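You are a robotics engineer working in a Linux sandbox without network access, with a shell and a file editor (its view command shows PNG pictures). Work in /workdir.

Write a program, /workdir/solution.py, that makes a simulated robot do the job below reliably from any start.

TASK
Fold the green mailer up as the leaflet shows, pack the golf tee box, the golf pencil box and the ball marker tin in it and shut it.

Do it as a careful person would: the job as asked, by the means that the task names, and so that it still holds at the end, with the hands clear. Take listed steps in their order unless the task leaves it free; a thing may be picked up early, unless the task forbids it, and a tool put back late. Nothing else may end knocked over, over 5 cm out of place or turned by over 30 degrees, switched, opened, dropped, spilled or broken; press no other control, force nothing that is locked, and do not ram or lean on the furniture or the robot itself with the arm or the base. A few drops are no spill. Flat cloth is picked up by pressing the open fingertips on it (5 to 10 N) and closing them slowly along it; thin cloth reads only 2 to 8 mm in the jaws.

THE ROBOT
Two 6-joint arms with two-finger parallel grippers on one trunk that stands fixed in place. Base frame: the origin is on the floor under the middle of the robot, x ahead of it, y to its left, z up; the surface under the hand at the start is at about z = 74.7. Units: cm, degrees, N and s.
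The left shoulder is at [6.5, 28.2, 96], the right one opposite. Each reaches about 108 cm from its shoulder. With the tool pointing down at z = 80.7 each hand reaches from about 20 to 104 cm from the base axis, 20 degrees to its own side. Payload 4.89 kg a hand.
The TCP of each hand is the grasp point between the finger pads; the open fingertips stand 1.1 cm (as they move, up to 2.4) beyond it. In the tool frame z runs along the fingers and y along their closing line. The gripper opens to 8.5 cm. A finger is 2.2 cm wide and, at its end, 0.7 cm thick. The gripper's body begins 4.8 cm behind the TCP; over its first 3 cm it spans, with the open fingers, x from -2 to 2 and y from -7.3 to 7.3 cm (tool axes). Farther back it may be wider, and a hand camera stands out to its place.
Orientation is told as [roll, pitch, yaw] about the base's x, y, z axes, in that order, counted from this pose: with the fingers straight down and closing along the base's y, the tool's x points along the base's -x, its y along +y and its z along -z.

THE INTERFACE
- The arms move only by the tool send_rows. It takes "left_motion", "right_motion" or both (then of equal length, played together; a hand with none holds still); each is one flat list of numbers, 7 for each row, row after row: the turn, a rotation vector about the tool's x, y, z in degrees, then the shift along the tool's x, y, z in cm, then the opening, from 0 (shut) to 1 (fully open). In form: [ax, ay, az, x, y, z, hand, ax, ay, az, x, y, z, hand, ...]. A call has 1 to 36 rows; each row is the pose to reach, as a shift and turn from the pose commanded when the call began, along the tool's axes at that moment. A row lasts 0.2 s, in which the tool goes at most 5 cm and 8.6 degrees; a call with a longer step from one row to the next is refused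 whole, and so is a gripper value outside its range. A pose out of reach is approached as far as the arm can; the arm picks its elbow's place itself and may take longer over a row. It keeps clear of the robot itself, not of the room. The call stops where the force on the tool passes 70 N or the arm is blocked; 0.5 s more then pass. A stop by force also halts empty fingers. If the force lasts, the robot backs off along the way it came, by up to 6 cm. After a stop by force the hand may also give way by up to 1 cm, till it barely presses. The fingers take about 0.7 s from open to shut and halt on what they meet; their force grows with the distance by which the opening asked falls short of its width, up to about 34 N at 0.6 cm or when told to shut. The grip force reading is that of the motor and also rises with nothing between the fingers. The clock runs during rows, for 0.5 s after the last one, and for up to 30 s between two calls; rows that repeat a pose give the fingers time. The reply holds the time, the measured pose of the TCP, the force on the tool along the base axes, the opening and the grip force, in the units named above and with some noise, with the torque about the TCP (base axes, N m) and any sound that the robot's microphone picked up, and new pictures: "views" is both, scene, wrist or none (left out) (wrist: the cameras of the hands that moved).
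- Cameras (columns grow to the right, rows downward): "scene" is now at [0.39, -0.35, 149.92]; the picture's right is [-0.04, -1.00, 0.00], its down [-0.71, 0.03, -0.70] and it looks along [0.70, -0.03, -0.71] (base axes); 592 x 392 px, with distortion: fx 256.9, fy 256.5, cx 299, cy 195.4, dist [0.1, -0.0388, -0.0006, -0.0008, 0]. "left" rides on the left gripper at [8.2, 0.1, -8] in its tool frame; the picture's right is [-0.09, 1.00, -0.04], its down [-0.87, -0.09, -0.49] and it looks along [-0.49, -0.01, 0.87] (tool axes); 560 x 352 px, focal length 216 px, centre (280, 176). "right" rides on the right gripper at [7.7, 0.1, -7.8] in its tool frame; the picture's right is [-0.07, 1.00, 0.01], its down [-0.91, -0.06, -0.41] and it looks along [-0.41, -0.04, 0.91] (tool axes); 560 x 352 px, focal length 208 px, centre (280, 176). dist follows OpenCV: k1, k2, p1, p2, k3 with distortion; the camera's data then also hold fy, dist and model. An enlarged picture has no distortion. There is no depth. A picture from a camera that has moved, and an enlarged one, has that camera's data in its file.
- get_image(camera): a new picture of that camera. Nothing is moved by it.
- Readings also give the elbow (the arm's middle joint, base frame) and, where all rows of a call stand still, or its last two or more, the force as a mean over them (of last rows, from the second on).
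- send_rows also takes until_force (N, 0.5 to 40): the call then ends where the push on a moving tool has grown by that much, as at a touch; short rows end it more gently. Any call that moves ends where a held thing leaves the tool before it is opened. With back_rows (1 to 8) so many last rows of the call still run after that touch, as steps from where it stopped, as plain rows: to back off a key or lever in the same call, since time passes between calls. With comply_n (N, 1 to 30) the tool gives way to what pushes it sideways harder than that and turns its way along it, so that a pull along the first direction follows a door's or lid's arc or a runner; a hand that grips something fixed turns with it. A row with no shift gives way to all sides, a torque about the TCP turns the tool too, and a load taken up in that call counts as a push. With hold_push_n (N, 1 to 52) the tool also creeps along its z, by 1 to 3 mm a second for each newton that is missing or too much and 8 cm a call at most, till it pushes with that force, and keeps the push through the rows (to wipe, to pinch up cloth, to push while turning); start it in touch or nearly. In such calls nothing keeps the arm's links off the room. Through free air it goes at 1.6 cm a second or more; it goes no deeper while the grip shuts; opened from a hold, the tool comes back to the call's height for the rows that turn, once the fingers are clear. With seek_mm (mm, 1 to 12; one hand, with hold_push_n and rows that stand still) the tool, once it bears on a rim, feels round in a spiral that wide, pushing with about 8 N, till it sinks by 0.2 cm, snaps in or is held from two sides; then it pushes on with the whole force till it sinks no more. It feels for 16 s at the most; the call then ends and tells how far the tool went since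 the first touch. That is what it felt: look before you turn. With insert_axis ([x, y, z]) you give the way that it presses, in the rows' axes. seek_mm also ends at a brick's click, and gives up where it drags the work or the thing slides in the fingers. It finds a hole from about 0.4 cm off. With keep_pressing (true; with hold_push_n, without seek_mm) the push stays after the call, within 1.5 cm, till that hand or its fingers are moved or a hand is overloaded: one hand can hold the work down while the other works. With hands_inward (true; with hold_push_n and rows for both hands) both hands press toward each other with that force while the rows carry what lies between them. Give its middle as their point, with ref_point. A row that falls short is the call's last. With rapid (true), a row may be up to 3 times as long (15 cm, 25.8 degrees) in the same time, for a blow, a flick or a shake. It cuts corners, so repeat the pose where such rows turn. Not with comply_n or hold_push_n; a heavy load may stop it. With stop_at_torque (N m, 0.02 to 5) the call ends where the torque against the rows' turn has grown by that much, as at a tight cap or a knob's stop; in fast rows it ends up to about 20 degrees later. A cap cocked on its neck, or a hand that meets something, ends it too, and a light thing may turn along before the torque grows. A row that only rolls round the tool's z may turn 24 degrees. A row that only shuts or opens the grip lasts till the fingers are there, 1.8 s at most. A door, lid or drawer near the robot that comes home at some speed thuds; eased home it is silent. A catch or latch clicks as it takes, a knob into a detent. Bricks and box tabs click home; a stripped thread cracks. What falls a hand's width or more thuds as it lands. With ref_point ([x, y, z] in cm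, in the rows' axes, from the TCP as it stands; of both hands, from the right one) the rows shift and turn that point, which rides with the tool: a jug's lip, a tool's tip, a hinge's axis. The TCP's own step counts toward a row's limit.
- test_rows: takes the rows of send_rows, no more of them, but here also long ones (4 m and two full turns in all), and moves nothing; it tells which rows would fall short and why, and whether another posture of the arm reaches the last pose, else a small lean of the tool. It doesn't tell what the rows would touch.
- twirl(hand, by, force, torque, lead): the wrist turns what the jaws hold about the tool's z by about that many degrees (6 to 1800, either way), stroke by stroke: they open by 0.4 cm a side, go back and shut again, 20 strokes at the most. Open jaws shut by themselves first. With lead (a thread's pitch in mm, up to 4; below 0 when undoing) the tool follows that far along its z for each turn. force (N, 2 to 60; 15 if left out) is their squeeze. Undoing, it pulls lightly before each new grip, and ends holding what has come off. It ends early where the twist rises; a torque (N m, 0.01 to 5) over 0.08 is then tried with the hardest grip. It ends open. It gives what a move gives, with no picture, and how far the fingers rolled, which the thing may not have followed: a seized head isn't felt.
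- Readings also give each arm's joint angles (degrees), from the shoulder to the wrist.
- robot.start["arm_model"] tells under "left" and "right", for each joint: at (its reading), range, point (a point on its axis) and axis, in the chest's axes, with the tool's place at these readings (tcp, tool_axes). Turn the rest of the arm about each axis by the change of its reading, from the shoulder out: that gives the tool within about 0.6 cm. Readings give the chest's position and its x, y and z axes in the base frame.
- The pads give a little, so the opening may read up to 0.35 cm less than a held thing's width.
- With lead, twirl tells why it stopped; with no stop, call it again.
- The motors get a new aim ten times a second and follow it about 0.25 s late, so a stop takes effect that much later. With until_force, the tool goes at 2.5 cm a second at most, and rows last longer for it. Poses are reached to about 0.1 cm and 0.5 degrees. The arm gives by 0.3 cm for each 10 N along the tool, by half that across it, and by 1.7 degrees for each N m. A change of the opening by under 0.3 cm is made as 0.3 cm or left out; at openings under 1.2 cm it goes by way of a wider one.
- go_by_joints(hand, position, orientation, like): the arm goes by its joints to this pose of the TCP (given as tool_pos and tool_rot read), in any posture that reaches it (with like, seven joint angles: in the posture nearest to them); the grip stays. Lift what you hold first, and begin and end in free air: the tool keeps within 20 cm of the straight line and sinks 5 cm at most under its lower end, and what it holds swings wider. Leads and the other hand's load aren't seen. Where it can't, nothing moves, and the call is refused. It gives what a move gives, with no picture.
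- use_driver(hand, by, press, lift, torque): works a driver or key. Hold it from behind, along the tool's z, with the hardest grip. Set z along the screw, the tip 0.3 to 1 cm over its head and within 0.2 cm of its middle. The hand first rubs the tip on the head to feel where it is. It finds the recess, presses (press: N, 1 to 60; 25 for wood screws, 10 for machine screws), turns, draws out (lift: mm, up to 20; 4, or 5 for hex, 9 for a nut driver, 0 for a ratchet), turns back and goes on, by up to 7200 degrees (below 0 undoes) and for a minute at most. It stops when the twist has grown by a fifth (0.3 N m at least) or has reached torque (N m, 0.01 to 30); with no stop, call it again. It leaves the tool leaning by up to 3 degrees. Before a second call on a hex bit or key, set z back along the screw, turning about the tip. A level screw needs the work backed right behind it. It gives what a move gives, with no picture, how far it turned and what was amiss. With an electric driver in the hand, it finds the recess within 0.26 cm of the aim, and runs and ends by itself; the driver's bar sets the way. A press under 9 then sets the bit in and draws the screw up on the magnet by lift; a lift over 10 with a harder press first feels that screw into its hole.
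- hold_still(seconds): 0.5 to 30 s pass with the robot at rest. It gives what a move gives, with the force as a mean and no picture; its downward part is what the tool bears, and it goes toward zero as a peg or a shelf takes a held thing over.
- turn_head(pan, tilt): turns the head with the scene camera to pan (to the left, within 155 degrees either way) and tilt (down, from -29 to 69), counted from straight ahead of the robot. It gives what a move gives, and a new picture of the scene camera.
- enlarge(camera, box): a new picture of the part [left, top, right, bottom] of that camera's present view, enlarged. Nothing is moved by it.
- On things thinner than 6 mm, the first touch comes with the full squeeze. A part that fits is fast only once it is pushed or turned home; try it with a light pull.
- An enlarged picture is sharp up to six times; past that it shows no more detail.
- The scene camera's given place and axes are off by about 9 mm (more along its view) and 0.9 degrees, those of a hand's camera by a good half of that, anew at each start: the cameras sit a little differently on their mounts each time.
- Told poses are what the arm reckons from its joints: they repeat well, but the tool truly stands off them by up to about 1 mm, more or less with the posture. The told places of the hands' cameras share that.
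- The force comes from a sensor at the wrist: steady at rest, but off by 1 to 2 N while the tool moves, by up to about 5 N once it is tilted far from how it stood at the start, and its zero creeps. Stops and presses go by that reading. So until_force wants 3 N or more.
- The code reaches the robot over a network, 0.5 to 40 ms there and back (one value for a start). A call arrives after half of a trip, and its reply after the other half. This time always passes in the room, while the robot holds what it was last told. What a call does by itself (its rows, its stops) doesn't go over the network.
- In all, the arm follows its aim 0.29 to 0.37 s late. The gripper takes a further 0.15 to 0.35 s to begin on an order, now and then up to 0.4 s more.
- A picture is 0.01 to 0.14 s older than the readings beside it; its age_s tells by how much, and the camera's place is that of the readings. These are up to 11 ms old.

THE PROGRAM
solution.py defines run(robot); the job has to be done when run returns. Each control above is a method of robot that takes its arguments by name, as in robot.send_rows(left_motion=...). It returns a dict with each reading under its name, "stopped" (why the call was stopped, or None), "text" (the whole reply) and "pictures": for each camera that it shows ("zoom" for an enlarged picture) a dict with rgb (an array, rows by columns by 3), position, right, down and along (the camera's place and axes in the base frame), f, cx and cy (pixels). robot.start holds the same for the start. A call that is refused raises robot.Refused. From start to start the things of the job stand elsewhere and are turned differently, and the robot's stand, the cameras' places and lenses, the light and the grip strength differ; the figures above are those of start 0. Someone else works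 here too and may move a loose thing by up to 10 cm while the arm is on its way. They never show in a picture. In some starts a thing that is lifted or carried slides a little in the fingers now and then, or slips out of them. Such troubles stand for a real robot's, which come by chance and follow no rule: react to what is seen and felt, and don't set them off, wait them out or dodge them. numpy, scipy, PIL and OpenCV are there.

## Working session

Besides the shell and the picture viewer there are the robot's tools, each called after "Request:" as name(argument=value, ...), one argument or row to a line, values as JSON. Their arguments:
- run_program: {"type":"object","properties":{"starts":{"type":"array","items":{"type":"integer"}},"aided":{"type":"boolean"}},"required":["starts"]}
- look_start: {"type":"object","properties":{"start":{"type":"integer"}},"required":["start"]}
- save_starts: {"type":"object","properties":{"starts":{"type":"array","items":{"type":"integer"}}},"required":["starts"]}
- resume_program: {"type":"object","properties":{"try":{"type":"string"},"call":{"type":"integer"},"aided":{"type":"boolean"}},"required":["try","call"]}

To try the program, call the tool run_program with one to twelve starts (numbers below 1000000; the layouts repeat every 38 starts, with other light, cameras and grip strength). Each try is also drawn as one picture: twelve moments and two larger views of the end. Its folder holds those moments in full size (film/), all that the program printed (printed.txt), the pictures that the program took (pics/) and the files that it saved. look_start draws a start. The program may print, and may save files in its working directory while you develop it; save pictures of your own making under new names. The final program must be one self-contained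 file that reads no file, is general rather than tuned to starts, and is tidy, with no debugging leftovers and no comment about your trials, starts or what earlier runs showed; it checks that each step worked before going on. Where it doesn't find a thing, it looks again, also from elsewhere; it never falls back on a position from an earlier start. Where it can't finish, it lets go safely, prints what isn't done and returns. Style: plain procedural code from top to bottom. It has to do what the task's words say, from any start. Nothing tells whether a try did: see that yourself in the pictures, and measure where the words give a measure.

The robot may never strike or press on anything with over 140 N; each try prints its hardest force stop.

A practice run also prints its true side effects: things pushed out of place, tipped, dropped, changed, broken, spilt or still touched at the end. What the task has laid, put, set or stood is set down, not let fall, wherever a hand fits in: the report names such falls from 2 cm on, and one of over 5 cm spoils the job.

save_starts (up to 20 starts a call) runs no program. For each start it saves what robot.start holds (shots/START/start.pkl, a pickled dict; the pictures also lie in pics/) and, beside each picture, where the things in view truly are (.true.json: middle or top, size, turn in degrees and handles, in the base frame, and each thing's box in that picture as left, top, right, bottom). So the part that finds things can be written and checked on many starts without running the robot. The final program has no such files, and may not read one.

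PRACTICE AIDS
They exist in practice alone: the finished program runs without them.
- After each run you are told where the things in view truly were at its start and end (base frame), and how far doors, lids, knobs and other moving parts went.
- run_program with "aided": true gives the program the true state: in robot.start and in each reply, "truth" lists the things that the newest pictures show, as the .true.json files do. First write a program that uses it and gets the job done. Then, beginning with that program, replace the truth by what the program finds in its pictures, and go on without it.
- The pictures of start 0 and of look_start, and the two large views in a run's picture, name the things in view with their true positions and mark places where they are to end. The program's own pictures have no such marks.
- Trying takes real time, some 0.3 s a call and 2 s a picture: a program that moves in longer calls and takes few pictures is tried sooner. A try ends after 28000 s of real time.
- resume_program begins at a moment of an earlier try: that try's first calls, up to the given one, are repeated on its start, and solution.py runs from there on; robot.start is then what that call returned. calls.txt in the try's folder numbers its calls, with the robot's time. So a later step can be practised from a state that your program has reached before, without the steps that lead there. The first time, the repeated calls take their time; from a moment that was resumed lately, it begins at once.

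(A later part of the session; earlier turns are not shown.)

Request:
run_program(
  starts=[646001,673795,701574,729353,757132,784911,812690,840470,868249,896030,923809,951595],
)

```text
start 646001: the program ran to its end; ended at 828 s after 354 calls; force stops 0; side effects: none; picture: runs/092_start646001/film.png
truly, at the start (base frame, cm): green mailer middle [36.1, 13.9, 76.1], turned -72.0 degrees; golf tee box middle [41.9, -16.2, 77.4], turned 19.0 degrees; green mailer inside top [36.5, 14.0, 76.3], turned -72.0 degrees; golf pencil box middle [43.0, -23.9, 77.1], turned 21.0 degrees; ball marker tin middle [44.3, -32.2, 77.2], turned 31.0 degrees; green mailer lid middle [53.7, 19.5, 76.1], turned to -0.0 degrees (shut 90.0, open 0.0); green mailer back wall middle [45.0, 16.7, 76.1], turned to -0.0 degrees (shut 90.0, open 0.0); green mailer right lid wing middle [56.8, 9.5, 76.1], turned to 0.0 degrees (shut 90.0, open 0.0); green mailer tuck flap middle [62.0, 22.1, 76.1], turned to -0.0 degrees (shut 90.0, open 0.0); green mailer right back ear middle [48.1, 6.2, 76.1], turned to -0.0 degrees (shut 90.0, open 0.0); green mailer left lid wing middle [50.5, 29.4, 76.1], turned to 0.0 degrees (shut 90.0, open 0.0); green mailer left back ear middle [41.5, 27.2, 76.1], turned to 0.0 degrees (shut 90.0, open 0.0); green mailer right outer wall middle [39.8, 2.0, 76.1], turned to -0.0 degrees (shut 90.0, open 0.0); green mailer left outer wall middle [32.3, 25.8, 76.1], turned to -0.0 degrees (shut 90.0, open 0.0); green mailer right wall top middle [41.0, -1.8, 76.1], turned to 0.0 degrees (shut 90.0, open 0.0); gift tray middle [43.3, -25.3, 76.5], turned 177.0 degrees
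truly, at the end (base frame, cm): green mailer middle [59.6, 12.0, 76.1], turned -88.0 degrees; green mailer right wall top middle [59.8, 3.4, 83.4], turned to 91.9 degrees (shut 90.0, open 0.0); green mailer left wall top middle [59.3, 20.5, 83.4], turned to 92.5 degrees (shut 90.0, open 0.0); green mailer right lid wing middle [60.0, 4.3, 80.5], turned to 90.3 degrees (shut 90.0, open 0.0); green mailer right outer wall middle [59.8, 3.1, 79.8], turned to 89.6 degrees (shut 90.0, open 0.0); green mailer left lid wing middle [59.6, 19.7, 80.5], turned to 89.8 degrees (shut 90.0, open 0.0); green mailer left outer wall middle [59.3, 20.8, 79.8], turned to 89.6 degrees (shut 90.0, open 0.0); green mailer right inner wall middle [59.8, 3.8, 79.8], turned to 87.6 degrees (shut 90.0, open 0.0); green mailer right front ear middle [56.6, 3.4, 79.7], turned to 89.5 degrees (shut 90.0, open 0.0); green mailer left inner wall middle [59.4, 20.1, 79.8], turned to 86.9 degrees (shut 90.0, open 0.0); green mailer left front ear middle [56.2, 20.4, 79.7], turned to 89.5 degrees (shut 90.0, open 0.0); green mailer left back ear middle [62.4, 20.5, 79.6], turned to 89.5 degrees (shut 90.0, open 0.0); green mailer lid middle [59.6, 12.0, 83.2], turned to 91.3 degrees (shut 90.0, open 0.0); green mailer back wall middle [65.2, 12.1, 79.8], turned to 91.0 degrees (shut 90.0, open 0.0); green mailer front wall middle [53.9, 11.8, 79.8], turned to 89.3 degrees (shut 90.0, open 0.0); green mailer tuck flap middle [54.2, 11.8, 79.7], turned to 88.3 degrees (shut 90.0, open 0.0)
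truly, parts that move: green mailer lid turns from 90 (shut) to 0 (open) degrees: -0 at the start, -5.4 to 91.4 on the way, 91.3 at the end; green mailer back wall turns from 90 (shut) to 0 (open) degrees: -0 at the start, -0 to 150.1 on the way, 91 at the end; green mailer right lid wing turns from 90 (shut) to 0 (open) degrees: 0 at the start, 0 to 151.9 on the way, 90.3 at the end; green mailer tuck flap turns from 90 (shut) to 0 (open) degrees: -0 at the start, -9.6 to 123.4 on the way, 88.3 at the end; green mailer right back ear turns from 90 (shut) to 0 (open) degrees: -0 at the start, -36.5 to 140.2 on the way, 89.5 at the end; green mailer left lid wing turns from 90 (shut) to 0 (open) degrees: 0 at the start, 0 to 151.1 on the way, 89.8 at the end; green mailer left back ear turns from 90 (shut) to 0 (open) degrees: 0 at the start, -36.5 to 144.3 on the way, 89.5 at the end; green mailer right outer wall turns from 90 (shut) to 0 (open) degrees: -0 at the start, -0 to 90.3 on the way, 89.6 at the end

start 673795: the program ran to its end; ended at 893 s after 396 calls; force stops 0; side effects: none; picture: runs/092_start673795/film.png
truly, at the start (base frame, cm): green mailer middle [70.6, 16.7, 76.1], turned -150.0 degrees; golf tee box middle [60.1, -6.1, 77.3], turned -63.0 degrees; green mailer inside top [70.8, 16.4, 76.2], turned -150.0 degrees; golf pencil box middle [53.3, -9.9, 77.1], turned 88.0 degrees; ball marker tin middle [46.0, -12.6, 77.2], turned -78.0 degrees; gift tray middle [51.7, -9.3, 76.5], turned 118.0 degrees; green mailer front wall middle [66.0, 24.8, 76.1], turned to 0.0 degrees (shut 90.0, open 0.0); green mailer left front ear middle [75.6, 30.2, 76.1], turned to -0.0 degrees (shut 90.0, open 0.0); green mailer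 right front ear middle [56.5, 19.3, 76.1], turned to -0.0 degrees (shut 90.0, open 0.0); green mailer right lid wing middle [70.6, -4.4, 76.1], turned to 0.0 degrees (shut 90.0, open 0.0); green mailer left outer wall middle [81.4, 22.9, 76.1], turned to -0.0 degrees (shut 90.0, open 0.0); green mailer right inner wall middle [52.8, 6.7, 76.1], turned to 0.0 degrees (shut 90.0, open 0.0); green mailer right back ear middle [65.5, 3.3, 76.1], turned to 0.0 degrees (shut 90.0, open 0.0); green mailer left wall top middle [84.9, 24.9, 76.1], turned to 0.0 degrees (shut 90.0, open 0.0); green mailer right wall top middle [56.2, 8.6, 76.1], turned to 0.0 degrees (shut 90.0, open 0.0); green mailer left inner wall middle [88.3, 26.8, 76.1], turned to 0.0 degrees (shut 90.0, open 0.0)
truly, at the end (base frame, cm): green mailer middle [67.9, 19.9, 76.1], turned -82.0 degrees; golf tee box middle [67.9, 24.2, 77.2], turned -177.0 degrees; green mailer inside top [68.3, 19.9, 76.2], turned -82.0 degrees; golf pencil box middle [68.4, 19.7, 77.0], turned 8.0 degrees; ball marker tin middle [71.3, 15.6, 77.1], turned -71.0 degrees; green mailer right wall top middle [69.1, 11.4, 83.4], turned to 87.1 degrees (shut 90.0, open 0.0); green mailer left wall top middle [66.8, 28.3, 83.4], turned to 89.9 degrees (shut 90.0, open 0.0); green mailer right lid wing middle [69.1, 12.2, 80.5], turned to 89.2 degrees (shut 90.0, open 0.0); green mailer right outer wall middle [69.1, 11.1, 79.8], turned to 89.6 degrees (shut 90.0, open 0.0); green mailer left lid wing middle [67.1, 27.6, 80.5], turned to 89.4 degrees (shut 90.0, open 0.0); green mailer left outer wall middle [66.7, 28.6, 79.8], turned to 89.6 degrees (shut 90.0, open 0.0); green mailer right inner wall middle [69.0, 11.8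, 79.8], turned to 92.3 degrees (shut 90.0, open 0.0); green mailer left inner wall middle [66.8, 27.9, 79.8], turned to 89.5 degrees (shut 90.0, open 0.0); green mailer right front ear middle [65.9, 11.0, 79.6], turned to 89.5 degrees (shut 90.0, open 0.0); green mailer left front ear middle [63.6, 27.9, 79.6], turned to 89.5 degrees (shut 90.0, open 0.0); green mailer left back ear middle [69.8, 28.7, 79.6], turned to 89.5 degrees (shut 90.0, open 0.0)
truly, parts that move: green mailer front wall turns from 90 (shut) to 0 (open) degrees: 0 at the start, 0 to 140.2 on the way, 89.3 at the end; green mailer left front ear turns from 90 (shut) to 0 (open) degrees: -0 at the start, -10.6 to 146.9 on the way, 89.5 at the end; green mailer right front ear turns from 90 (shut) to 0 (open) degrees: -0 at the start, -10.6 to 149.8 on the way, 89.5 at the end; green mailer right lid wing turns from 90 (shut) to 0 (open) degrees: 0 at the start, 0 to 151.1 on the way, 89.2 at the end; green mailer left outer wall turns from 90 (shut) to 0 (open) degrees: -0 at the start, -0.9 to 90.1 on the way, 89.6 at the end; green mailer right inner wall turns from 90 (shut) to 0 (open) degrees: 0 at the start, 0 to 109.9 on the way, 92.3 at the end; green mailer right back ear turns from 90 (shut) to 0 (open) degrees: 0 at the start, -39.6 to 140.9 on the way, 89.5 at the end; green mailer left wall top turns from 90 (shut) to 0 (open) degrees: 0 at the start, 0 to 98.1 on the way, 89.9 at the end

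start 701574: the program ran to its end; ended at 833 s after 363 calls; force stops 0; side effects: none; picture: runs/092_start701574/film.png
truly, at the start (base frame, cm): green mailer middle [48.9, 22.9, 75.2], turned -129.0 degrees; golf tee box middle [46.6, -13.6, 76.4], turned -111.0 degrees; green mailer inside top [49.2, 22.6, 75.3], turned -129.0 degrees; golf pencil box middle [53.5, -20.1, 76.3], turned 47.0 degrees; ball marker tin middle [61.7, -18.4, 76.2], turned -175.0 degrees; green mailer left outer wall middle [56.7, 32.6, 75.2], turned to -0.0 degrees (shut 90.0, open 0.0); green mailer left front ear middle [48.6, 37.2, 75.2], turned to -0.0 degrees (shut 90.0, open 0.0); green mailer left wall top middle [59.2, 35.8, 75.2], turned to 0.0 degrees (shut 90.0, open 0.0); gift tray middle [54.5, -17.5, 75.5], turned -101.0 degrees; green mailer front wall middle [41.7, 28.7, 75.2], turned to 0.0 degrees (shut 90.0, open 0.0); green mailer left back ear middle [62.9, 25.8, 75.2], turned to 0.0 degrees (shut 90.0, open 0.0); green mailer left inner wall middle [61.6, 38.8, 75.2], turned to 0.0 degrees (shut 90.0, open 0.0); green mailer back wall middle [56.2, 17.1, 75.2], turned to -0.0 degrees (shut 90.0, open 0.0); green mailer right front ear middle [34.8, 20.0, 75.2], turned to -0.0 degrees (shut 90.0, open 0.0); green mailer right outer wall middle [41.1, 13.1, 75.2], turned to -0.0 degrees (shut 90.0, open 0.0); green mailer right lid wing middle [56.7, 3.3, 75.2], turned to 0.0 degrees (shut 90.0, open 0.0)
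truly, at the end (base frame, cm): green mailer middle [60.2, 11.9, 75.2], turned -90.0 degrees; golf tee box middle [60.5, 16.3, 76.3], turned -180.0 degrees; green mailer inside top [60.6, 11.9, 75.3], turned -90.0 degrees; green mailer right wall top middle [60.2, 3.4, 82.4], turned to 93.1 degrees (shut 90.0, open 0.0); green mailer left wall top middle [60.1, 20.4, 82.5], turned to 88.8 degrees (shut 90.0, open 0.0); green mailer right lid wing middle [60.4, 4.2, 79.5], turned to 89.2 degrees (shut 90.0, open 0.0); green mailer right outer wall middle [60.2, 3.1, 78.8], turned to 89.6 degrees (shut 90.0, open 0.0); green mailer left lid wing middle [60.3, 19.6, 79.5], turned to 89.7 degrees (shut 90.0, open 0.0); green mailer left outer wall middle [60.1, 20.8, 78.8], turned to 89.6 degrees (shut 90.0, open 0.0); green mailer right inner wall middle [60.2, 3.8, 78.8], turned to 86.3 degrees (shut 90.0, open 0.0); green mailer left inner wall middle [60.2, 20.0, 78.9], turned to 90.6 degrees (shut 90.0, open 0.0); green mailer right front ear middle [57.1, 3.4, 78.7], turned to 89.5 degrees (shut 90.0, open 0.0); green mailer left front ear middle [57.0, 20.4, 78.7], turned to 89.5 degrees (shut 90.0, open 0.0); green mailer left back ear middle [63.2, 20.4, 78.6], turned to 89.5 degrees (shut 90.0, open 0.0); gift tray middle [54.5, -17.5, 75.5], turned -101.0 degrees; green mailer lid middle [60.2, 11.9, 82.2], turned to 91.4 degrees (shut 90.0, open 0.0)
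truly, parts that move: green mailer left outer wall turns from 90 (shut) to 0 (open) degrees: -0 at the start, -0.6 to 90.2 on the way, 89.6 at the end; green mailer left front ear turns from 90 (shut) to 0 (open) degrees: -0 at the start, -10.1 to 148.2 on the way, 89.5 at the end; green mailer left wall top turns from 90 (shut) to 0 (open) degrees: 0 at the start, 0 to 98 on the way, 88.8 at the end; green mailer front wall turns from 90 (shut) to 0 (open) degrees: 0 at the start, 0 to 140 on the way, 89.3 at the end; green mailer left back ear turns from 90 (shut) to 0 (open) degrees: 0 at the start, -40.7 to 142.5 on the way, 89.5 at the end; green mailer left inner wall turns from 90 (shut) to 0 (open) degrees: 0 at the start, 0 to 109.9 on the way, 90.6 at the end; green mailer back wall turns from 90 (shut) to 0 (open) degrees: -0 at the start, -0 to 151.2 on the way, 91 at the end; green mailer right front ear turns from 90 (shut) to 0 (open) degrees: -0 at the start, -10.1 to 151.7 on the way, 89.5 at the end
raise the back wall: the card slipped out of the fingers

start 729353: the program ran to its end; ended at 825 s after 355 calls; force stops 0; side effects: none; picture: runs/092_start729353/film.png
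truly, at the start (base frame, cm): green mailer middle [48.4, 21.2, 75.0], turned -79.0 degrees; golf tee box middle [37.2, -18.0, 76.1], turned 96.0 degrees; green mailer inside top [48.8, 21.3, 75.1], turned -79.0 degrees; golf pencil box middle [45.7, -16.9, 76.0], turned 79.0 degrees; ball marker tin middle [51.8, -15.5, 76.1], turned 168.0 degrees; green mailer back wall middle [57.6, 23.0, 75.0], turned to -0.0 degrees (shut 90.0, open 0.0); green mailer left back ear middle [55.3, 33.8, 75.0], turned to 0.0 degrees (shut 90.0, open 0.0); green mailer lid middle [66.5, 24.7, 75.0], turned to -0.0 degrees (shut 90.0, open 0.0); gift tray middle [44.7, -16.5, 75.3], turned -69.0 degrees; green mailer right back ear middle [59.5, 12.1, 75.0], turned to 0.0 degrees (shut 90.0, open 0.0); green mailer left outer wall middle [46.1, 33.5, 75.0], turned to -0.0 degrees (shut 90.0, open 0.0); green mailer left lid wing middle [64.5, 34.9, 75.0], turned to 0.0 degrees (shut 90.0, open 0.0); green mailer right outer wall middle [50.8, 9.0, 75.0], turned to -0.0 degrees (shut 90.0, open 0.0); green mailer right lid wing middle [68.4, 14.5, 75.0], turned to 0.0 degrees (shut 90.0, open 0.0); green mailer left wall top middle [45.3, 37.4, 75.0], turned to 0.0 degrees (shut 90.0, open 0.0); green mailer front wall middle [39.3, 19.5, 75.0], turned to 0.0 degrees (shut 90.0, open 0.0)
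truly, at the end (base frame, cm): green mailer middle [60.5, 13.9, 75.0], turned -89.0 degrees; green mailer inside top [60.9, 13.9, 75.1], turned -89.0 degrees; green mailer right wall top middle [60.6, 5.3, 82.3], turned to 89.6 degrees (shut 90.0, open 0.0); green mailer left wall top middle [60.4, 22.4, 82.3], turned to 92.4 degrees (shut 90.0, open 0.0); green mailer right lid wing middle [60.8, 6.1, 79.4], turned to 89.2 degrees (shut 90.0, open 0.0); green mailer right outer wall middle [60.6, 5.0, 78.7], turned to 89.6 degrees (shut 90.0, open 0.0); green mailer left lid wing middle [60.6, 21.6, 79.4], turned to 89.2 degrees (shut 90.0, open 0.0); green mailer left outer wall middle [60.4, 22.7, 78.7], turned to 89.6 degrees (shut 90.0, open 0.0); green mailer right inner wall middle [60.6, 5.7, 78.7], turned to 89.8 degrees (shut 90.0, open 0.0); green mailer right front ear middle [57.4, 5.3, 78.5], turned to 89.5 degrees (shut 90.0, open 0.0); green mailer right back ear middle [63.6, 5.4, 78.5], turned to 89.5 degrees (shut 90.0, open 0.0); green mailer left inner wall middle [60.4, 22.0, 78.7], turned to 87.0 degrees (shut 90.0, open 0.0); green mailer left front ear middle [57.2, 22.3, 78.5], turned to 89.5 degrees (shut 90.0, open 0.0); green mailer left back ear middle [63.4, 22.4, 78.5], turned to 89.5 degrees (shut 90.0, open 0.0); green mailer lid middle [60.5, 13.9, 82.1], turned to 91.3 degrees (shut 90.0, open 0.0); gift tray middle [44.7, -16.5, 75.3], turned -69.0 degrees
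truly, parts that move: green mailer back wall turns from 90 (shut) to 0 (open) degrees: -0 at the start, -0 to 151.3 on the way, 91 at the end; green mailer left back ear turns from 90 (shut) to 0 (open) degrees: 0 at the start, -41.3 to 142.4 on the way, 89.5 at the end; green mailer lid turns from 90 (shut) to 0 (open) degrees: -0 at the start, -5.8 to 91.3 on the way, 91.3 at the end; green mailer right back ear turns from 90 (shut) to 0 (open) degrees: 0 at the start, -41.3 to 142.6 on the way, 89.5 at the end; green mailer left outer wall turns from 90 (shut) to 0 (open) degrees: -0 at the start, -0.4 to 90.2 on the way, 89.6 at the end; green mailer left lid wing turns from 90 (shut) to 0 (open) degrees: 0 at the start, 0 to 149 on the way, 89.2 at the end; green mailer right outer wall turns from 90 (shut) to 0 (open) degrees: -0 at the start, -0 to 90.3 on the way, 89.6 at the end; green mailer right lid wing turns from 90 (shut) to 0 (open) degrees: 0 at the start, 0 to 149.8 on the way, 89.2 at the end

start 757132: the program ran to its end; ended at 850 s after 370 calls; force stops 0; side effects: none; picture: runs/092_start757132/film.png
truly, at the start (base frame, cm): green mailer middle [47.9, 15.8, 74.9], turned -91.0 degrees; golf tee box middle [44.6, -16.8, 75.9], turned 102.0 degrees; green mailer inside top [48.3, 15.8, 75.0], turned -91.0 degrees; golf pencil box middle [54.6, -15.5, 75.9], turned 130.0 degrees; ball marker tin middle [61.9, -15.7, 75.9], turned -93.0 degrees; green mailer left lid wing middle [66.5, 26.0, 74.9], turned to 0.0 degrees (shut 90.0, open 0.0); gift tray middle [53.6, -16.1, 75.2], turned -73.0 degrees; green mailer left back ear middle [57.2, 26.7, 74.9], turned to 0.0 degrees (shut 90.0, open 0.0); green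 mailer lid middle [66.4, 15.6, 74.9], turned to -0.0 degrees (shut 90.0, open 0.0); green mailer tuck flap middle [75.1, 15.5, 74.9], turned to -0.0 degrees (shut 90.0, open 0.0); green mailer back wall middle [57.2, 15.7, 74.9], turned to -0.0 degrees (shut 90.0, open 0.0); green mailer right inner wall middle [47.6, -4.6, 74.9], turned to 0.0 degrees (shut 90.0, open 0.0); green mailer left outer wall middle [48.1, 28.3, 74.9], turned to -0.0 degrees (shut 90.0, open 0.0); green mailer right wall top middle [47.7, -0.6, 74.9], turned to 0.0 degrees (shut 90.0, open 0.0); green mailer left wall top middle [48.1, 32.3, 74.9], turned to 0.0 degrees (shut 90.0, open 0.0); mailer leaflet middle [94.8, 11.1, 88.0], turned -91.0 degrees
truly, at the end (base frame, cm): green mailer middle [60.4, 13.8, 74.9], turned -90.0 degrees; golf tee box middle [61.2, 18.0, 75.8], turned 0.0 degrees; green mailer inside top [60.8, 13.8, 75.0], turned -90.0 degrees; green mailer right wall top middle [60.5, 5.3, 82.2], turned to 87.2 degrees (shut 90.0, open 0.0); green mailer left wall top middle [60.4, 22.4, 82.1], turned to 92.6 degrees (shut 90.0, open 0.0); green mailer right outer wall middle [60.5, 5.0, 78.5], turned to 89.6 degrees (shut 90.0, open 0.0); green mailer left lid wing middle [60.6, 21.6, 79.2], turned to 89.2 degrees (shut 90.0, open 0.0); green mailer right lid wing middle [60.7, 6.2, 79.2], turned to 90.6 degrees (shut 90.0, open 0.0); green mailer left outer wall middle [60.4, 22.7, 78.5], turned to 89.6 degrees (shut 90.0, open 0.0); green mailer right inner wall middle [60.5, 5.7, 78.6], turned to 92.3 degrees (shut 90.0, open 0.0); green mailer left inner wall middle [60.4, 22.0, 78.5], turned to 86.8 degrees (shut 90.0, open 0.0); green mailer right front ear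 middle [57.3, 5.3, 78.4], turned to 89.5 degrees (shut 90.0, open 0.0); green mailer left front ear middle [57.2, 22.3, 78.4], turned to 89.5 degrees (shut 90.0, open 0.0); green mailer left back ear middle [63.5, 22.4, 78.3], turned to 89.5 degrees (shut 90.0, open 0.0); gift tray middle [53.6, -16.1, 75.2], turned -73.0 degrees; green mailer lid middle [60.5, 13.8, 81.9], turned to 91.4 degrees (shut 90.0, open 0.0)
truly, parts that move: green mailer left lid wing turns from 90 (shut) to 0 (open) degrees: 0 at the start, 0 to 150.1 on the way, 89.2 at the end; green mailer left back ear turns from 90 (shut) to 0 (open) degrees: 0 at the start, -42.5 to 142.6 on the way, 89.5 at the end; green mailer lid turns from 90 (shut) to 0 (open) degrees: -0 at the start, -5.5 to 91.4 on the way, 91.4 at the end; green mailer tuck flap turns from 90 (shut) to 0 (open) degrees: -0 at the start, -5.6 to 122.2 on the way, 88.3 at the end; green mailer back wall turns from 90 (shut) to 0 (open) degrees: -0 at the start, -0.7 to 151.6 on the way, 91 at the end; green mailer right inner wall turns from 90 (shut) to 0 (open) degrees: 0 at the start, 0 to 110.6 on the way, 92.3 at the end; green mailer left outer wall turns from 90 (shut) to 0 (open) degrees: -0 at the start, -1.2 to 90 on the way, 89.6 at the end; green mailer right wall top turns from 90 (shut) to 0 (open) degrees: 0 at the start, 0 to 98 on the way, 87.2 at the end

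start 784911: the program ran to its end; ended at 827 s after 354 calls; force stops 0; side effects: none; picture: runs/092_start784911/film.png
truly, at the start (base frame, cm): green mailer middle [44.1, 7.0, 75.2], turned -124.0 degrees; golf tee box middle [47.2, -21.4, 76.3], turned -98.0 degrees; green mailer inside top [44.4, 6.8, 75.3], turned -124.0 degrees; golf pencil box middle [53.2, -27.6, 76.2], turned 64.0 degrees; ball marker tin middle [61.4, -28.1, 76.2], turned -17.0 degrees; gift tray middle [52.7, -25.7, 75.5], turned -118.0 degrees; green mailer left back ear middle [57.8, 11.0, 75.2], turned to 0.0 degrees (shut 90.0, open 0.0); green mailer left wall top middle [53.3, 20.7, 75.2], turned to 0.0 degrees (shut 90.0, open 0.0); green mailer left outer wall middle [51.1, 17.4, 75.2], turned to -0.0 degrees (shut 90.0, open 0.0); green mailer left inner wall middle [55.5, 23.9, 75.2], turned to 0.0 degrees (shut 90.0, open 0.0); green mailer left lid wing middle [65.1, 5.3, 75.2], turned to 0.0 degrees (shut 90.0, open 0.0); green mailer back wall middle [51.8, 1.8, 75.2], turned to -0.0 degrees (shut 90.0, open 0.0); green mailer left front ear middle [42.6, 21.3, 75.2], turned to -0.0 degrees (shut 90.0, open 0.0); green mailer right lid wing middle [53.5, -11.9, 75.2], turned to 0.0 degrees (shut 90.0, open 0.0); green mailer lid middle [59.4, -3.3, 75.2], turned to -0.0 degrees (shut 90.0, open 0.0); green mailer front wall middle [36.4, 12.2, 75.2], turned to 0.0 degrees (shut 90.0, open 0.0)
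truly, at the end (base frame, cm): green mailer middle [60.2, 12.0, 75.2], turned -89.0 degrees; green mailer left wall top middle [60.1, 20.5, 82.5], turned to 92.9 degrees (shut 90.0, open 0.0); green mailer right wall top middle [60.3, 3.5, 82.5], turned to 89.6 degrees (shut 90.0, open 0.0); green mailer left lid wing middle [60.4, 19.7, 79.6], turned to 89.2 degrees (shut 90.0, open 0.0); green mailer left outer wall middle [60.1, 20.8, 78.9], turned to 89.6 degrees (shut 90.0, open 0.0); green mailer right lid wing middle [60.5, 4.3, 79.5], turned to 89.6 degrees (shut 90.0, open 0.0); green mailer right outer wall middle [60.4, 3.1, 78.9], turned to 89.6 degrees (shut 90.0, open 0.0); green mailer right inner wall middle [60.3, 3.8, 78.9], turned to 89.8 degrees (shut 90.0, open 0.0); green mailer left inner wall middle [60.2, 20.1, 78.9], turned to 86.5 degrees (shut 90.0, open 0.0); green mailer left front ear middle [57.0, 20.5, 78.7], turned to 89.5 degrees (shut 90.0, open 0.0); green mailer right front ear middle [57.2, 3.4, 78.7], turned to 89.5 degrees (shut 90.0, open 0.0); green mailer left back ear middle [63.2, 20.5, 78.7], turned to 89.5 degrees (shut 90.0, open 0.0); green mailer right back ear middle [63.4, 3.5, 78.7], turned to 89.5 degrees (shut 90.0, open 0.0); green mailer lid middle [60.3, 12.0, 82.3], turned to 91.4 degrees (shut 90.0, open 0.0); gift tray middle [52.7, -25.7, 75.5], turned -118.0 degrees; green mailer back wall middle [65.8, 12.1, 78.9], turned to 91.0 degrees (shut 90.0, open 0.0)
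truly, parts that move: green mailer left back ear turns from 90 (shut) to 0 (open) degrees: 0 at the start, -41.5 to 144.4 on the way, 89.5 at the end; green mailer left wall top turns from 90 (shut) to 0 (open) degrees: 0 at the start, 0 to 98.6 on the way, 92.9 at the end; green mailer left outer wall turns from 90 (shut) to 0 (open) degrees: -0 at the start, -0 to 90.3 on the way, 89.6 at the end; green mailer left inner wall turns from 90 (shut) to 0 (open) degrees: 0 at the start, 0 to 109.3 on the way, 86.5 at the end; green mailer left lid wing turns from 90 (shut) to 0 (open) degrees: 0 at the start, 0 to 150.8 on the way, 89.2 at the end; green mailer back wall turns from 90 (shut) to 0 (open) degrees: -0 at the start, -0.3 to 151.4 on the way, 91 at the end; green mailer left front ear turns from 90 (shut) to 0 (open) degrees: -0 at the start, -12.6 to 147.3 on the way, 89.5 at the end; green mailer right lid wing turns from 90 (shut) to 0 (open) degrees: 0 at the start, 0 to 150.8 on the way, 89.6 at the end

start 812690: the program ran to its end; ended at 829 s after 356 calls; force stops 0; side effects: none; picture: runs/092_start812690/film.png
truly, at the start (base frame, cm): green mailer middle [76.8, 31.1, 76.1], turned -107.0 degrees; golf tee box middle [73.7, -13.2, 77.3], turned 0.0 degrees; green mailer inside top [77.2, 31.0, 76.2], turned -107.0 degrees; golf pencil box middle [72.4, -21.7, 77.2], turned -34.0 degrees; ball marker tin middle [71.3, -28.1, 77.2], turned 143.0 degrees; green mailer front wall middle [68.0, 33.9, 76.1], turned to 0.0 degrees (shut 90.0, open 0.0); green mailer right front ear middle [64.8, 23.3, 76.1], turned to -0.0 degrees (shut 90.0, open 0.0); green mailer left front ear middle [71.4, 44.3, 76.1], turned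 to -0.0 degrees (shut 90.0, open 0.0); green mailer right outer wall middle [73.1, 19.2, 76.1], turned to -0.0 degrees (shut 90.0, open 0.0); green mailer right wall top middle [71.9, 15.4, 76.1], turned to 0.0 degrees (shut 90.0, open 0.0); gift tray middle [72.3, -20.4, 76.4], turned 179.0 degrees; green mailer right inner wall middle [70.7, 11.6, 76.1], turned to 0.0 degrees (shut 90.0, open 0.0); green mailer left outer wall middle [80.6, 43.0, 76.1], turned to -0.0 degrees (shut 90.0, open 0.0); green mailer left wall top middle [81.8, 46.8, 76.1], turned to 0.0 degrees (shut 90.0, open 0.0); green mailer back wall middle [85.7, 28.3, 76.1], turned to -0.0 degrees (shut 90.0, open 0.0); green mailer right back ear middle [82.3, 17.8, 76.1], turned to 0.0 degrees (shut 90.0, open 0.0)
truly, at the end (base frame, cm): green mailer middle [65.5, 12.8, 76.1], turned -88.0 degrees; golf tee box middle [65.9, 17.7, 77.1], turned 2.0 degrees; green mailer inside top [65.9, 12.8, 76.2], turned -88.0 degrees; green mailer right wall top middle [65.9, 4.3, 83.4], turned to 86.7 degrees (shut 90.0, open 0.0); green mailer left wall top middle [65.1, 21.3, 83.4], turned to 89.2 degrees (shut 90.0, open 0.0); green mailer right lid wing middle [66.0, 5.1, 80.4], turned to 90.0 degrees (shut 90.0, open 0.0); green mailer right outer wall middle [65.9, 4.0, 79.8], turned to 89.6 degrees (shut 90.0, open 0.0); green mailer left lid wing middle [65.4, 20.5, 80.4], turned to 89.4 degrees (shut 90.0, open 0.0); green mailer left outer wall middle [65.1, 21.6, 79.8], turned to 89.6 degrees (shut 90.0, open 0.0); green mailer right inner wall middle [65.9, 4.7, 79.8], turned to 92.7 degrees (shut 90.0, open 0.0); green mailer right front ear middle [62.7, 4.2, 79.6], turned to 89.5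 degrees (shut 90.0, open 0.0); green mailer left inner wall middle [65.2, 20.9, 79.8], turned to 90.2 degrees (shut 90.0, open 0.0); green mailer left front ear middle [62.0, 21.2, 79.6], turned to 89.5 degrees (shut 90.0, open 0.0); green mailer left back ear middle [68.2, 21.4, 79.5], turned to 89.5 degrees (shut 90.0, open 0.0); green mailer lid middle [65.5, 12.8, 83.1], turned to 91.4 degrees (shut 90.0, open 0.0); gift tray middle [72.3, -20.3, 76.4], turned 179.0 degrees
truly, parts that move: green mailer front wall turns from 90 (shut) to 0 (open) degrees: 0 at the start, 0 to 140 on the way, 89.3 at the end; green mailer right front ear turns from 90 (shut) to 0 (open) degrees: -0 at the start, -10 to 149.2 on the way, 89.5 at the end; green mailer left front ear turns from 90 (shut) to 0 (open) degrees: -0 at the start, -10 to 146.9 on the way, 89.5 at the end; green mailer right outer wall turns from 90 (shut) to 0 (open) degrees: -0 at the start, -0 to 90.3 on the way, 89.6 at the end; green mailer right wall top turns from 90 (shut) to 0 (open) degrees: 0 at the start, 0 to 90.4 on the way, 86.7 at the end; green mailer right inner wall turns from 90 (shut) to 0 (open) degrees: 0 at the start, 0 to 109.8 on the way, 92.7 at the end; green mailer left outer wall turns from 90 (shut) to 0 (open) degrees: -0 at the start, -1 to 90.2 on the way, 89.6 at the end; green mailer left wall top turns from 90 (shut) to 0 (open) degrees: 0 at the start, 0 to 98.1 on the way, 89.2 at the end

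start 840470: the program ran to its end; ended at 831 s after 356 calls; force stops 0; side effects: none; picture: runs/092_start840470/film.png
truly, at the start (base frame, cm): green mailer middle [41.1, 22.6, 74.3], turned -94.0 degrees; golf tee box middle [56.8, -12.3, 75.4], turned -41.0 degrees; green mailer inside top [41.5, 22.6, 74.4], turned -94.0 degrees; golf pencil box middle [51.4, -17.5, 75.3], turned 136.0 degrees; ball marker tin middle [44.9, -22.3, 75.4], turned 161.0 degrees; green mailer left lid wing middle [60.1, 31.9, 74.3], turned to 0.0 degrees (shut 90.0, open 0.0); green mailer left back ear middle [50.9, 33.0, 74.3], turned to 0.0 degrees (shut 90.0, open 0.0); green mailer lid middle [59.5, 21.5, 74.3], turned to -0.0 degrees (shut 90.0, open 0.0); gift tray middle [50.4, -18.6, 74.6], turned 128.0 degrees; green mailer back wall middle [50.4, 22.0, 74.3], turned to -0.0 degrees (shut 90.0, open 0.0); green mailer tuck flap middle [68.2, 20.9, 74.3], turned to -0.0 degrees (shut 90.0, open 0.0); green mailer left outer wall middle [41.8, 35.1, 74.3], turned to -0.0 degrees (shut 90.0, open 0.0); green mailer left wall top middle [42.1, 39.1, 74.3], turned to 0.0 degrees (shut 90.0, open 0.0); green mailer left inner wall middle [42.3, 43.0, 74.3], turned to 0.0 degrees (shut 90.0, open 0.0); mailer leaflet middle [85.5, 21.3, 87.4], turned -89.0 degrees; green mailer right lid wing middle [58.8, 11.1, 74.3], turned to 0.0 degrees (shut 90.0, open 0.0)
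truly, at the end (base frame, cm): green mailer middle [59.2, 14.0, 74.3], turned -89.0 degrees; green mailer inside top [59.6, 14.0, 74.4], turned -89.0 degrees; green mailer right wall top middle [59.3, 5.5, 81.6], turned to 84.7 degrees (shut 90.0, open 0.0); green mailer left wall top middle [59.1, 22.5, 81.6], turned to 92.5 degrees (shut 90.0, open 0.0); green mailer right lid wing middle [59.5, 6.3, 78.6], turned to 89.9 degrees (shut 90.0, open 0.0); green mailer right outer wall middle [59.3, 5.2, 77.9], turned to 89.6 degrees (shut 90.0, open 0.0); green mailer left lid wing middle [59.3, 21.7, 78.6], turned to 89.2 degrees (shut 90.0, open 0.0); green mailer left outer wall middle [59.1, 22.9, 77.9], turned to 89.6 degrees (shut 90.0, open 0.0); green mailer right inner wall middle [59.3, 5.9, 78.0], turned to 94.7 degrees (shut 90.0, open 0.0); green mailer left inner wall middle [59.1, 22.1, 77.9], turned to 86.9 degrees (shut 90.0, open 0.0); green mailer right front ear middle [56.2, 5.4, 77.8], turned to 89.5 degrees (shut 90.0, open 0.0); green mailer left front ear middle [55.9, 22.5, 77.8], turned to 89.5 degrees (shut 90.0, open 0.0); green mailer left back ear middle [62.1, 22.6, 77.7], turned to 89.5 degrees (shut 90.0, open 0.0); green mailer lid middle [59.2, 14.0, 81.3], turned to 91.4 degrees (shut 90.0, open 0.0); gift tray middle [50.6, -18.3, 74.6], turned 128.0 degrees; green mailer back wall middle [64.8, 14.1, 77.9], turned to 91.0 degrees (shut 90.0, open 0.0)
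truly, parts that move: green mailer left lid wing turns from 90 (shut) to 0 (open) degrees: 0 at the start, 0 to 149 on the way, 89.2 at the end; green mailer left back ear turns from 90 (shut) to 0 (open) degrees: 0 at the start, -41.4 to 143.3 on the way, 89.5 at the end; green mailer lid turns from 90 (shut) to 0 (open) degrees: -0 at the start, -4.7 to 91.4 on the way, 91.4 at the end; green mailer back wall turns from 90 (shut) to 0 (open) degrees: -0 at the start, -0 to 151.3 on the way, 91 at the end; green mailer tuck flap turns from 90 (shut) to 0 (open) degrees: -0 at the start, -9.1 to 119.3 on the way, 88.3 at the end; green mailer left outer wall turns from 90 (shut) to 0 (open) degrees: -0 at the start, -0.7 to 90.1 on the way, 89.6 at the end; green mailer left wall top turns from 90 (shut) to 0 (open) degrees: 0 at the start, 0 to 98 on the way, 92.5 at the end; green mailer left inner wall turns from 90 (shut) to 0 (open) degrees: 0 at the start, 0 to 109.7 on the way, 86.9 at the end

start 868249: the program ran to its end; ended at 852 s after 365 calls; force stops 0; side effects: none; picture: runs/092_start868249/film.png
truly, at the start (base frame, cm): green mailer middle [69.7, 24.0, 74.5], turned -144.0 degrees; golf tee box middle [65.4, -9.0, 75.7], turned -51.0 degrees; green mailer inside top [70.0, 23.7, 74.7], turned -144.0 degrees; golf pencil box middle [62.6, -15.8, 75.5], turned 153.0 degrees; ball marker tin middle [54.0, -20.6, 75.5], turned 131.0 degrees; green mailer left front ear middle [73.1, 37.9, 74.5], turned to -0.0 degrees (shut 90.0, open 0.0); green mailer front wall middle [64.2, 31.5, 74.5], turned to 0.0 degrees (shut 90.0, open 0.0); green mailer left outer wall middle [79.8, 31.4, 74.5], turned to -0.0 degrees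 (shut 90.0, open 0.0); green mailer left wall top middle [83.0, 33.8, 74.5], turned to 0.0 degrees (shut 90.0, open 0.0); green mailer left inner wall middle [86.1, 36.1, 74.5], turned to 0.0 degrees (shut 90.0, open 0.0); green mailer right front ear middle [55.4, 24.8, 74.5], turned to -0.0 degrees (shut 90.0, open 0.0); gift tray middle [61.6, -15.0, 74.8], turned 137.0 degrees; green mailer left back ear middle [84.0, 23.2, 74.5], turned to 0.0 degrees (shut 90.0, open 0.0); green mailer right outer wall middle [59.7, 16.6, 74.5], turned to -0.0 degrees (shut 90.0, open 0.0); green mailer back wall middle [75.3, 16.5, 74.5], turned to -0.0 degrees (shut 90.0, open 0.0); green mailer right wall top middle [56.5, 14.2, 74.5], turned to 0.0 degrees (shut 90.0, open 0.0)
truly, at the end (base frame, cm): green mailer middle [65.4, 18.2, 74.5], turned -87.0 degrees; golf tee box middle [65.7, 22.6, 75.6], turned -178.0 degrees; green mailer inside top [65.8, 18.2, 74.7], turned -87.0 degrees; golf pencil box middle [66.2, 17.3, 75.5], turned -177.0 degrees; ball marker tin middle [68.7, 13.0, 75.5], turned 123.0 degrees; green mailer left wall top middle [65.1, 26.7, 81.9], turned to 85.5 degrees (shut 90.0, open 0.0); green mailer right wall top middle [65.8, 9.6, 81.8], turned to 87.3 degrees (shut 90.0, open 0.0); green mailer left lid wing middle [65.3, 25.8, 78.9], turned to 90.5 degrees (shut 90.0, open 0.0); green mailer left outer wall middle [65.0, 27.0, 78.2], turned to 89.6 degrees (shut 90.0, open 0.0); green mailer right lid wing middle [66.0, 10.4, 78.9], turned to 89.6 degrees (shut 90.0, open 0.0); green mailer right outer wall middle [65.8, 9.3, 78.2], turned to 89.6 degrees (shut 90.0, open 0.0); green mailer left inner wall middle [65.1, 26.3, 78.3],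 turned to 94.0 degrees (shut 90.0, open 0.0); green mailer right inner wall middle [65.8, 10.0, 78.3], turned to 92.2 degrees (shut 90.0, open 0.0); green mailer left back ear middle [68.1, 26.8, 78.0], turned to 89.5 degrees (shut 90.0, open 0.0); green mailer left front ear middle [61.9, 26.5, 78.1], turned to 89.5 degrees (shut 90.0, open 0.0); green mailer right front ear middle [62.6, 9.5, 78.1], turned to 89.5 degrees (shut 90.0, open 0.0)
truly, parts that move: green mailer left front ear turns from 90 (shut) to 0 (open) degrees: -0 at the start, -11.3 to 150.5 on the way, 89.5 at the end; green mailer front wall turns from 90 (shut) to 0 (open) degrees: 0 at the start, 0 to 140.6 on the way, 89.3 at the end; green mailer left outer wall turns from 90 (shut) to 0 (open) degrees: -0 at the start, -0.5 to 90.3 on the way, 89.6 at the end; green mailer left wall top turns from 90 (shut) to 0 (open) degrees: 0 at the start, 0 to 98.1 on the way, 85.5 at the end; green mailer left inner wall turns from 90 (shut) to 0 (open) degrees: 0 at the start, 0 to 109.7 on the way, 94 at the end; green mailer right front ear turns from 90 (shut) to 0 (open) degrees: -0 at the start, -11.3 to 150.3 on the way, 89.5 at the end; green mailer left back ear turns from 90 (shut) to 0 (open) degrees: 0 at the start, -39 to 144.6 on the way, 89.5 at the end; green mailer right outer wall turns from 90 (shut) to 0 (open) degrees: -0 at the start, -0 to 90.3 on the way, 89.6 at the end

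start 896030: the program ran to its end; ended at 825 s after 367 calls; force stops 0; side effects: none; picture: runs/092_start896030/film.png
truly, at the start (base frame, cm): green mailer middle [59.8, 24.8, 75.0], turned -90.0 degrees; golf tee box middle [74.8, -24.3, 76.1], turned -156.0 degrees; green mailer inside top [60.2, 24.8, 75.1], turned -90.0 degrees; golf pencil box middle [72.6, -16.0, 76.1], turned 14.0 degrees; ball marker tin middle [68.9, -10.0, 76.1], turned -145.0 degrees; green mailer left back ear middle [68.9, 35.9, 75.0], turned to 0.0 degrees (shut 90.0, open 0.0); green mailer left lid wing middle [78.1, 35.3, 75.0], turned to 0.0 degrees (shut 90.0, open 0.0); green mailer back wall middle [69.1, 24.8, 75.0], turned to -0.0 degrees (shut 90.0, open 0.0); green mailer lid middle [78.2, 24.9, 75.0], turned to -0.0 degrees (shut 90.0, open 0.0); green mailer left outer wall middle [59.7, 37.3, 75.0], turned to -0.0 degrees (shut 90.0, open 0.0); green mailer left wall top middle [59.7, 41.3, 75.0], turned to 0.0 degrees (shut 90.0, open 0.0); green mailer left inner wall middle [59.7, 45.2, 75.0], turned to 0.0 degrees (shut 90.0, open 0.0); green mailer tuck flap middle [87.0, 24.9, 75.0], turned to -0.0 degrees (shut 90.0, open 0.0); green mailer right back ear middle [69.0, 13.8, 75.0], turned to 0.0 degrees (shut 90.0, open 0.0); green mailer right lid wing middle [78.2, 14.5, 75.0], turned to 0.0 degrees (shut 90.0, open 0.0); gift tray middle [72.3, -17.3, 75.3], turned 12.0 degrees
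truly, at the end (base frame, cm): green mailer middle [61.7, 17.1, 75.0], turned -87.0 degrees; green mailer inside top [62.1, 17.1, 75.1], turned -87.0 degrees; golf pencil box middle [62.3, 16.7, 76.0], turned 3.0 degrees; green mailer left wall top middle [61.3, 25.6, 82.3], turned to 90.8 degrees (shut 90.0, open 0.0); green mailer right wall top middle [62.1, 8.6, 82.3], turned to 93.0 degrees (shut 90.0, open 0.0); green mailer left lid wing middle [61.5, 24.8, 79.4], turned to 89.2 degrees (shut 90.0, open 0.0); green mailer left outer wall middle [61.3, 25.9, 78.7], turned to 89.6 degrees (shut 90.0, open 0.0); green mailer right lid wing middle [62.3, 9.4, 79.4], turned to 89.7 degrees (shut 90.0, open 0.0); green mailer right outer wall middle [62.1, 8.2, 78.7], turned to 89.6 degrees (shut 90.0, open 0.0); green mailer left inner wall middle [61.3, 25.2, 78.7], turned to 88.6 degrees (shut 90.0, open 0.0); green mailer right inner wall middle [62.1, 9.0, 78.7], turned to 86.4 degrees (shut 90.0, open 0.0); green mailer left back ear middle [64.3, 25.7, 78.5], turned to 89.5 degrees (shut 90.0, open 0.0); green mailer left front ear middle [58.1, 25.4, 78.5], turned to 89.5 degrees (shut 90.0, open 0.0); green mailer right back ear middle [65.2, 8.7, 78.5], turned to 89.5 degrees (shut 90.0, open 0.0); green mailer right front ear middle [59.0, 8.4, 78.5], turned to 89.5 degrees (shut 90.0, open 0.0); green mailer lid middle [61.7, 17.1, 82.1], turned to 91.4 degrees (shut 90.0, open 0.0)
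truly, parts that move: green mailer left back ear turns from 90 (shut) to 0 (open) degrees: 0 at the start, -41.9 to 140.3 on the way, 89.5 at the end; green mailer left lid wing turns from 90 (shut) to 0 (open) degrees: 0 at the start, 0 to 150 on the way, 89.2 at the end; green mailer back wall turns from 90 (shut) to 0 (open) degrees: -0 at the start, -0.2 to 151.5 on the way, 91 at the end; green mailer lid turns from 90 (shut) to 0 (open) degrees: -0 at the start, -6.3 to 91.4 on the way, 91.4 at the end; green mailer left outer wall turns from 90 (shut) to 0 (open) degrees: -0 at the start, -0.9 to 90.3 on the way, 89.6 at the end; green mailer left wall top turns from 90 (shut) to 0 (open) degrees: 0 at the start, 0 to 98.1 on the way, 90.8 at the end; green mailer left inner wall turns from 90 (shut) to 0 (open) degrees: 0 at the start, 0 to 109.4 on the way, 88.6 at the end; green mailer tuck flap turns from 90 (shut) to 0 (open) degrees: -0 at the start, -9.7 to 123.2 on the way, 88.3 at the end

start 923809: the program ran to its end; ended at 859 s after 387 calls; force stops 0; side effects: none; picture: runs/092_start923809/film.png
truly, at the start (base frame, cm): green mailer middle [72.0, 21.2, 74.2], turned -104.0 degrees; golf tee box middle [87.1, -20.1, 75.4], turned -158.0 degrees; green mailer inside top [72.3, 21.1, 74.3], turned -104.0 degrees; golf pencil box middle [82.3, -12.6, 75.3], turned -3.0 degrees; ball marker tin middle [80.3, -6.2, 75.3], turned 42.0 degrees; green mailer front wall middle [63.0, 23.4, 74.2], turned to 0.0 degrees (shut 90.0, open 0.0); green mailer right front ear middle [60.4, 12.7, 74.2], turned to -0.0 degrees (shut 90.0, open 0.0); green mailer left front ear middle [65.7, 34.1, 74.2], turned to -0.0 degrees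 (shut 90.0, open 0.0); green mailer right outer wall middle [69.0, 9.1, 74.2], turned to -0.0 degrees (shut 90.0, open 0.0); green mailer right wall top middle [68.0, 5.2, 74.2], turned to 0.0 degrees (shut 90.0, open 0.0); green mailer left outer wall middle [75.0, 33.3, 74.2], turned to -0.0 degrees (shut 90.0, open 0.0); green mailer right inner wall middle [67.1, 1.4, 74.2], turned to 0.0 degrees (shut 90.0, open 0.0); gift tray middle [82.3, -12.6, 74.6], turned 29.0 degrees; green mailer back wall middle [81.0, 19.0, 74.2], turned to -0.0 degrees (shut 90.0, open 0.0); green mailer left wall top middle [75.9, 37.2, 74.2], turned to 0.0 degrees (shut 90.0, open 0.0); green mailer right back ear middle [78.2, 8.3, 74.2], turned to 0.0 degrees (shut 90.0, open 0.0)
truly, at the end (base frame, cm): green mailer middle [67.5, 19.8, 74.2], turned -80.0 degrees; green mailer inside top [67.9, 19.9, 74.3], turned -80.0 degrees; green mailer right wall top middle [69.0, 11.4, 81.5], turned to 83.4 degrees (shut 90.0, open 0.0); green mailer left wall top middle [66.0, 28.2, 81.5], turned to 89.3 degrees (shut 90.0, open 0.0); green mailer right lid wing middle [69.0, 12.2, 78.5], turned to 89.3 degrees (shut 90.0, open 0.0); green mailer right outer wall middle [69.0, 11.1, 77.9], turned to 89.7 degrees (shut 90.0, open 0.0); green mailer left lid wing middle [66.4, 27.4, 78.6], turned to 89.4 degrees (shut 90.0, open 0.0); green mailer left outer wall middle [66.0, 28.5, 77.9], turned to 89.6 degrees (shut 90.0, open 0.0); green mailer right inner wall middle [68.9, 11.8, 78.0], turned to 96.0 degrees (shut 90.0, open 0.0); green mailer left inner wall middle [66.1, 27.8, 77.9], turned to 90.2 degrees (shut 90.0, open 0.0); green mailer right front ear middle [65.9, 10.9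, 77.7], turned to 89.5 degrees (shut 90.0, open 0.0); green mailer right back ear middle [72.0, 11.9, 77.7], turned to 89.5 degrees (shut 90.0, open 0.0); green mailer left front ear middle [62.9, 27.6, 77.7], turned to 89.5 degrees (shut 90.0, open 0.0); green mailer left back ear middle [69.1, 28.7, 77.7], turned to 89.5 degrees (shut 90.0, open 0.0); green mailer lid middle [67.5, 19.8, 81.3], turned to 91.4 degrees (shut 90.0, open 0.0); gift tray middle [82.3, -12.6, 74.6], turned 29.0 degrees
truly, parts that move: green mailer front wall turns from 90 (shut) to 0 (open) degrees: 0 at the start, 0 to 140.6 on the way, 89.3 at the end; green mailer right front ear turns from 90 (shut) to 0 (open) degrees: -0 at the start, -11.4 to 149.2 on the way, 89.5 at the end; green mailer left front ear turns from 90 (shut) to 0 (open) degrees: -0 at the start, -11.4 to 147.4 on the way, 89.5 at the end; green mailer right outer wall turns from 90 (shut) to 0 (open) degrees: -0 at the start, -0 to 90.3 on the way, 89.7 at the end; green mailer right wall top turns from 90 (shut) to 0 (open) degrees: 0 at the start, 0 to 92.6 on the way, 83.4 at the end; green mailer left outer wall turns from 90 (shut) to 0 (open) degrees: -0 at the start, -0.6 to 90.3 on the way, 89.6 at the end; green mailer right inner wall turns from 90 (shut) to 0 (open) degrees: 0 at the start, 0 to 110 on the way, 96 at the end; green mailer back wall turns from 90 (shut) to 0 (open) degrees: -0 at the start, -0.4 to 150.6 on the way, 91 at the end
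pack the ball marker tin: the ball marker tin slipped out of the fingers

start 951595: the program ran to its end; ended at 814 s after 356 calls; force stops 0; side effects: none; picture: runs/092_start951595/film.png
truly, at the start (base frame, cm): green mailer middle [76.5, 24.1, 75.6], turned -70.0 degrees; golf tee box middle [68.2, -25.6, 76.7], turned -175.0 degrees; green mailer inside top [76.8, 24.2, 75.7], turned -70.0 degrees; golf pencil box middle [69.1, -15.3, 76.6], turned -156.0 degrees; ball marker tin middle [67.5, -7.4, 76.7], turned 109.0 degrees; gift tray middle [69.2, -16.6, 76.0], turned 2.0 degrees; green mailer left outer wall middle [72.2, 35.9, 75.6], turned to -0.0 degrees (shut 90.0, open 0.0); green mailer left wall top middle [70.9, 39.6, 75.6], turned to 0.0 degrees (shut 90.0, open 0.0); green mailer left front ear middle [64.1, 31.4, 75.6], turned to -0.0 degrees (shut 90.0, open 0.0); green mailer left inner wall middle [69.6, 43.3, 75.6], turned to 0.0 degrees (shut 90.0, open 0.0); green mailer left back ear middle [81.4, 37.6, 75.6], turned to 0.0 degrees (shut 90.0, open 0.0); green mailer front wall middle [67.7, 21.0, 75.6], turned to 0.0 degrees (shut 90.0, open 0.0); green mailer back wall middle [85.2, 27.3, 75.6], turned to -0.0 degrees (shut 90.0, open 0.0); green mailer left lid wing middle [90.2, 40.1, 75.6], turned to 0.0 degrees (shut 90.0, open 0.0); green mailer right front ear middle [71.6, 10.6, 75.6], turned to -0.0 degrees (shut 90.0, open 0.0); green mailer lid middle [93.8, 30.3, 75.6], turned to -0.0 degrees (shut 90.0, open 0.0)
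truly, at the end (base frame, cm): green mailer middle [65.5, 16.9, 75.6], turned -88.0 degrees; green mailer inside top [65.9, 16.9, 75.7], turned -88.0 degrees; ball marker tin middle [68.5, 12.0, 76.6], turned 36.0 degrees; green mailer right wall top middle [65.8, 8.4, 82.9], turned to 91.9 degrees (shut 90.0, open 0.0); green mailer left wall top middle [65.3, 25.4, 82.9], turned to 88.8 degrees (shut 90.0, open 0.0); green mailer right outer wall middle [65.8, 8.0, 79.3], turned to 89.6 degrees (shut 90.0, open 0.0); green mailer right lid wing middle [66.0, 9.2, 79.9], turned to 90.9 degrees (shut 90.0, open 0.0); green mailer left lid wing middle [65.5, 24.6, 80.0], turned to 89.2 degrees (shut 90.0, open 0.0); green mailer left outer wall middle [65.2, 25.7, 79.3], turned to 89.6 degrees (shut 90.0, open 0.0); green mailer right inner wall middle [65.8, 8.8, 79.3], turned to 87.5 degrees (shut 90.0, open 0.0); green mailer left inner wall middle [65.3, 25.0, 79.3], turned to 90.6 degrees (shut 90.0, open 0.0); green mailer right front ear middle [62.7, 8.3, 79.1], turned to 89.5 degrees (shut 90.0, open 0.0); green mailer left front ear middle [62.1, 25.3, 79.1], turned to 89.5 degrees (shut 90.0, open 0.0); green mailer left back ear middle [68.3, 25.5, 79.1], turned to 89.5 degrees (shut 90.0, open 0.0); gift tray middle [69.2, -16.5, 76.0], turned 2.0 degrees; green mailer lid middle [65.6, 16.9, 82.7], turned to 91.4 degrees (shut 90.0, open 0.0)
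truly, parts that move: green mailer left outer wall turns from 90 (shut) to 0 (open) degrees: -0 at the start, -0.9 to 90.3 on the way, 89.6 at the end; green mailer left wall top turns from 90 (shut) to 0 (open) degrees: 0 at the start, 0 to 98 on the way, 88.8 at the end; green mailer left front ear turns from 90 (shut) to 0 (open) degrees: -0 at the start, -9.9 to 147.9 on the way, 89.5 at the end; green mailer left inner wall turns from 90 (shut) to 0 (open) degrees: 0 at the start, 0 to 109.7 on the way, 90.6 at the end; green mailer left back ear turns from 90 (shut) to 0 (open) degrees: 0 at the start, -41.3 to 142.6 on the way, 89.5 at the end; green mailer front wall turns from 90 (shut) to 0 (open) degrees: 0 at the start, 0 to 139.9 on the way, 89.3 at the end; green mailer back wall turns from 90 (shut) to 0 (open) degrees: -0 at the start, -0 to 151.3 on the way, 91 at the end; green mailer left lid wing turns from 90 (shut) to 0 (open) degrees: 0 at the start, 0 to 149.8 on the way, 89.2 at the end
```

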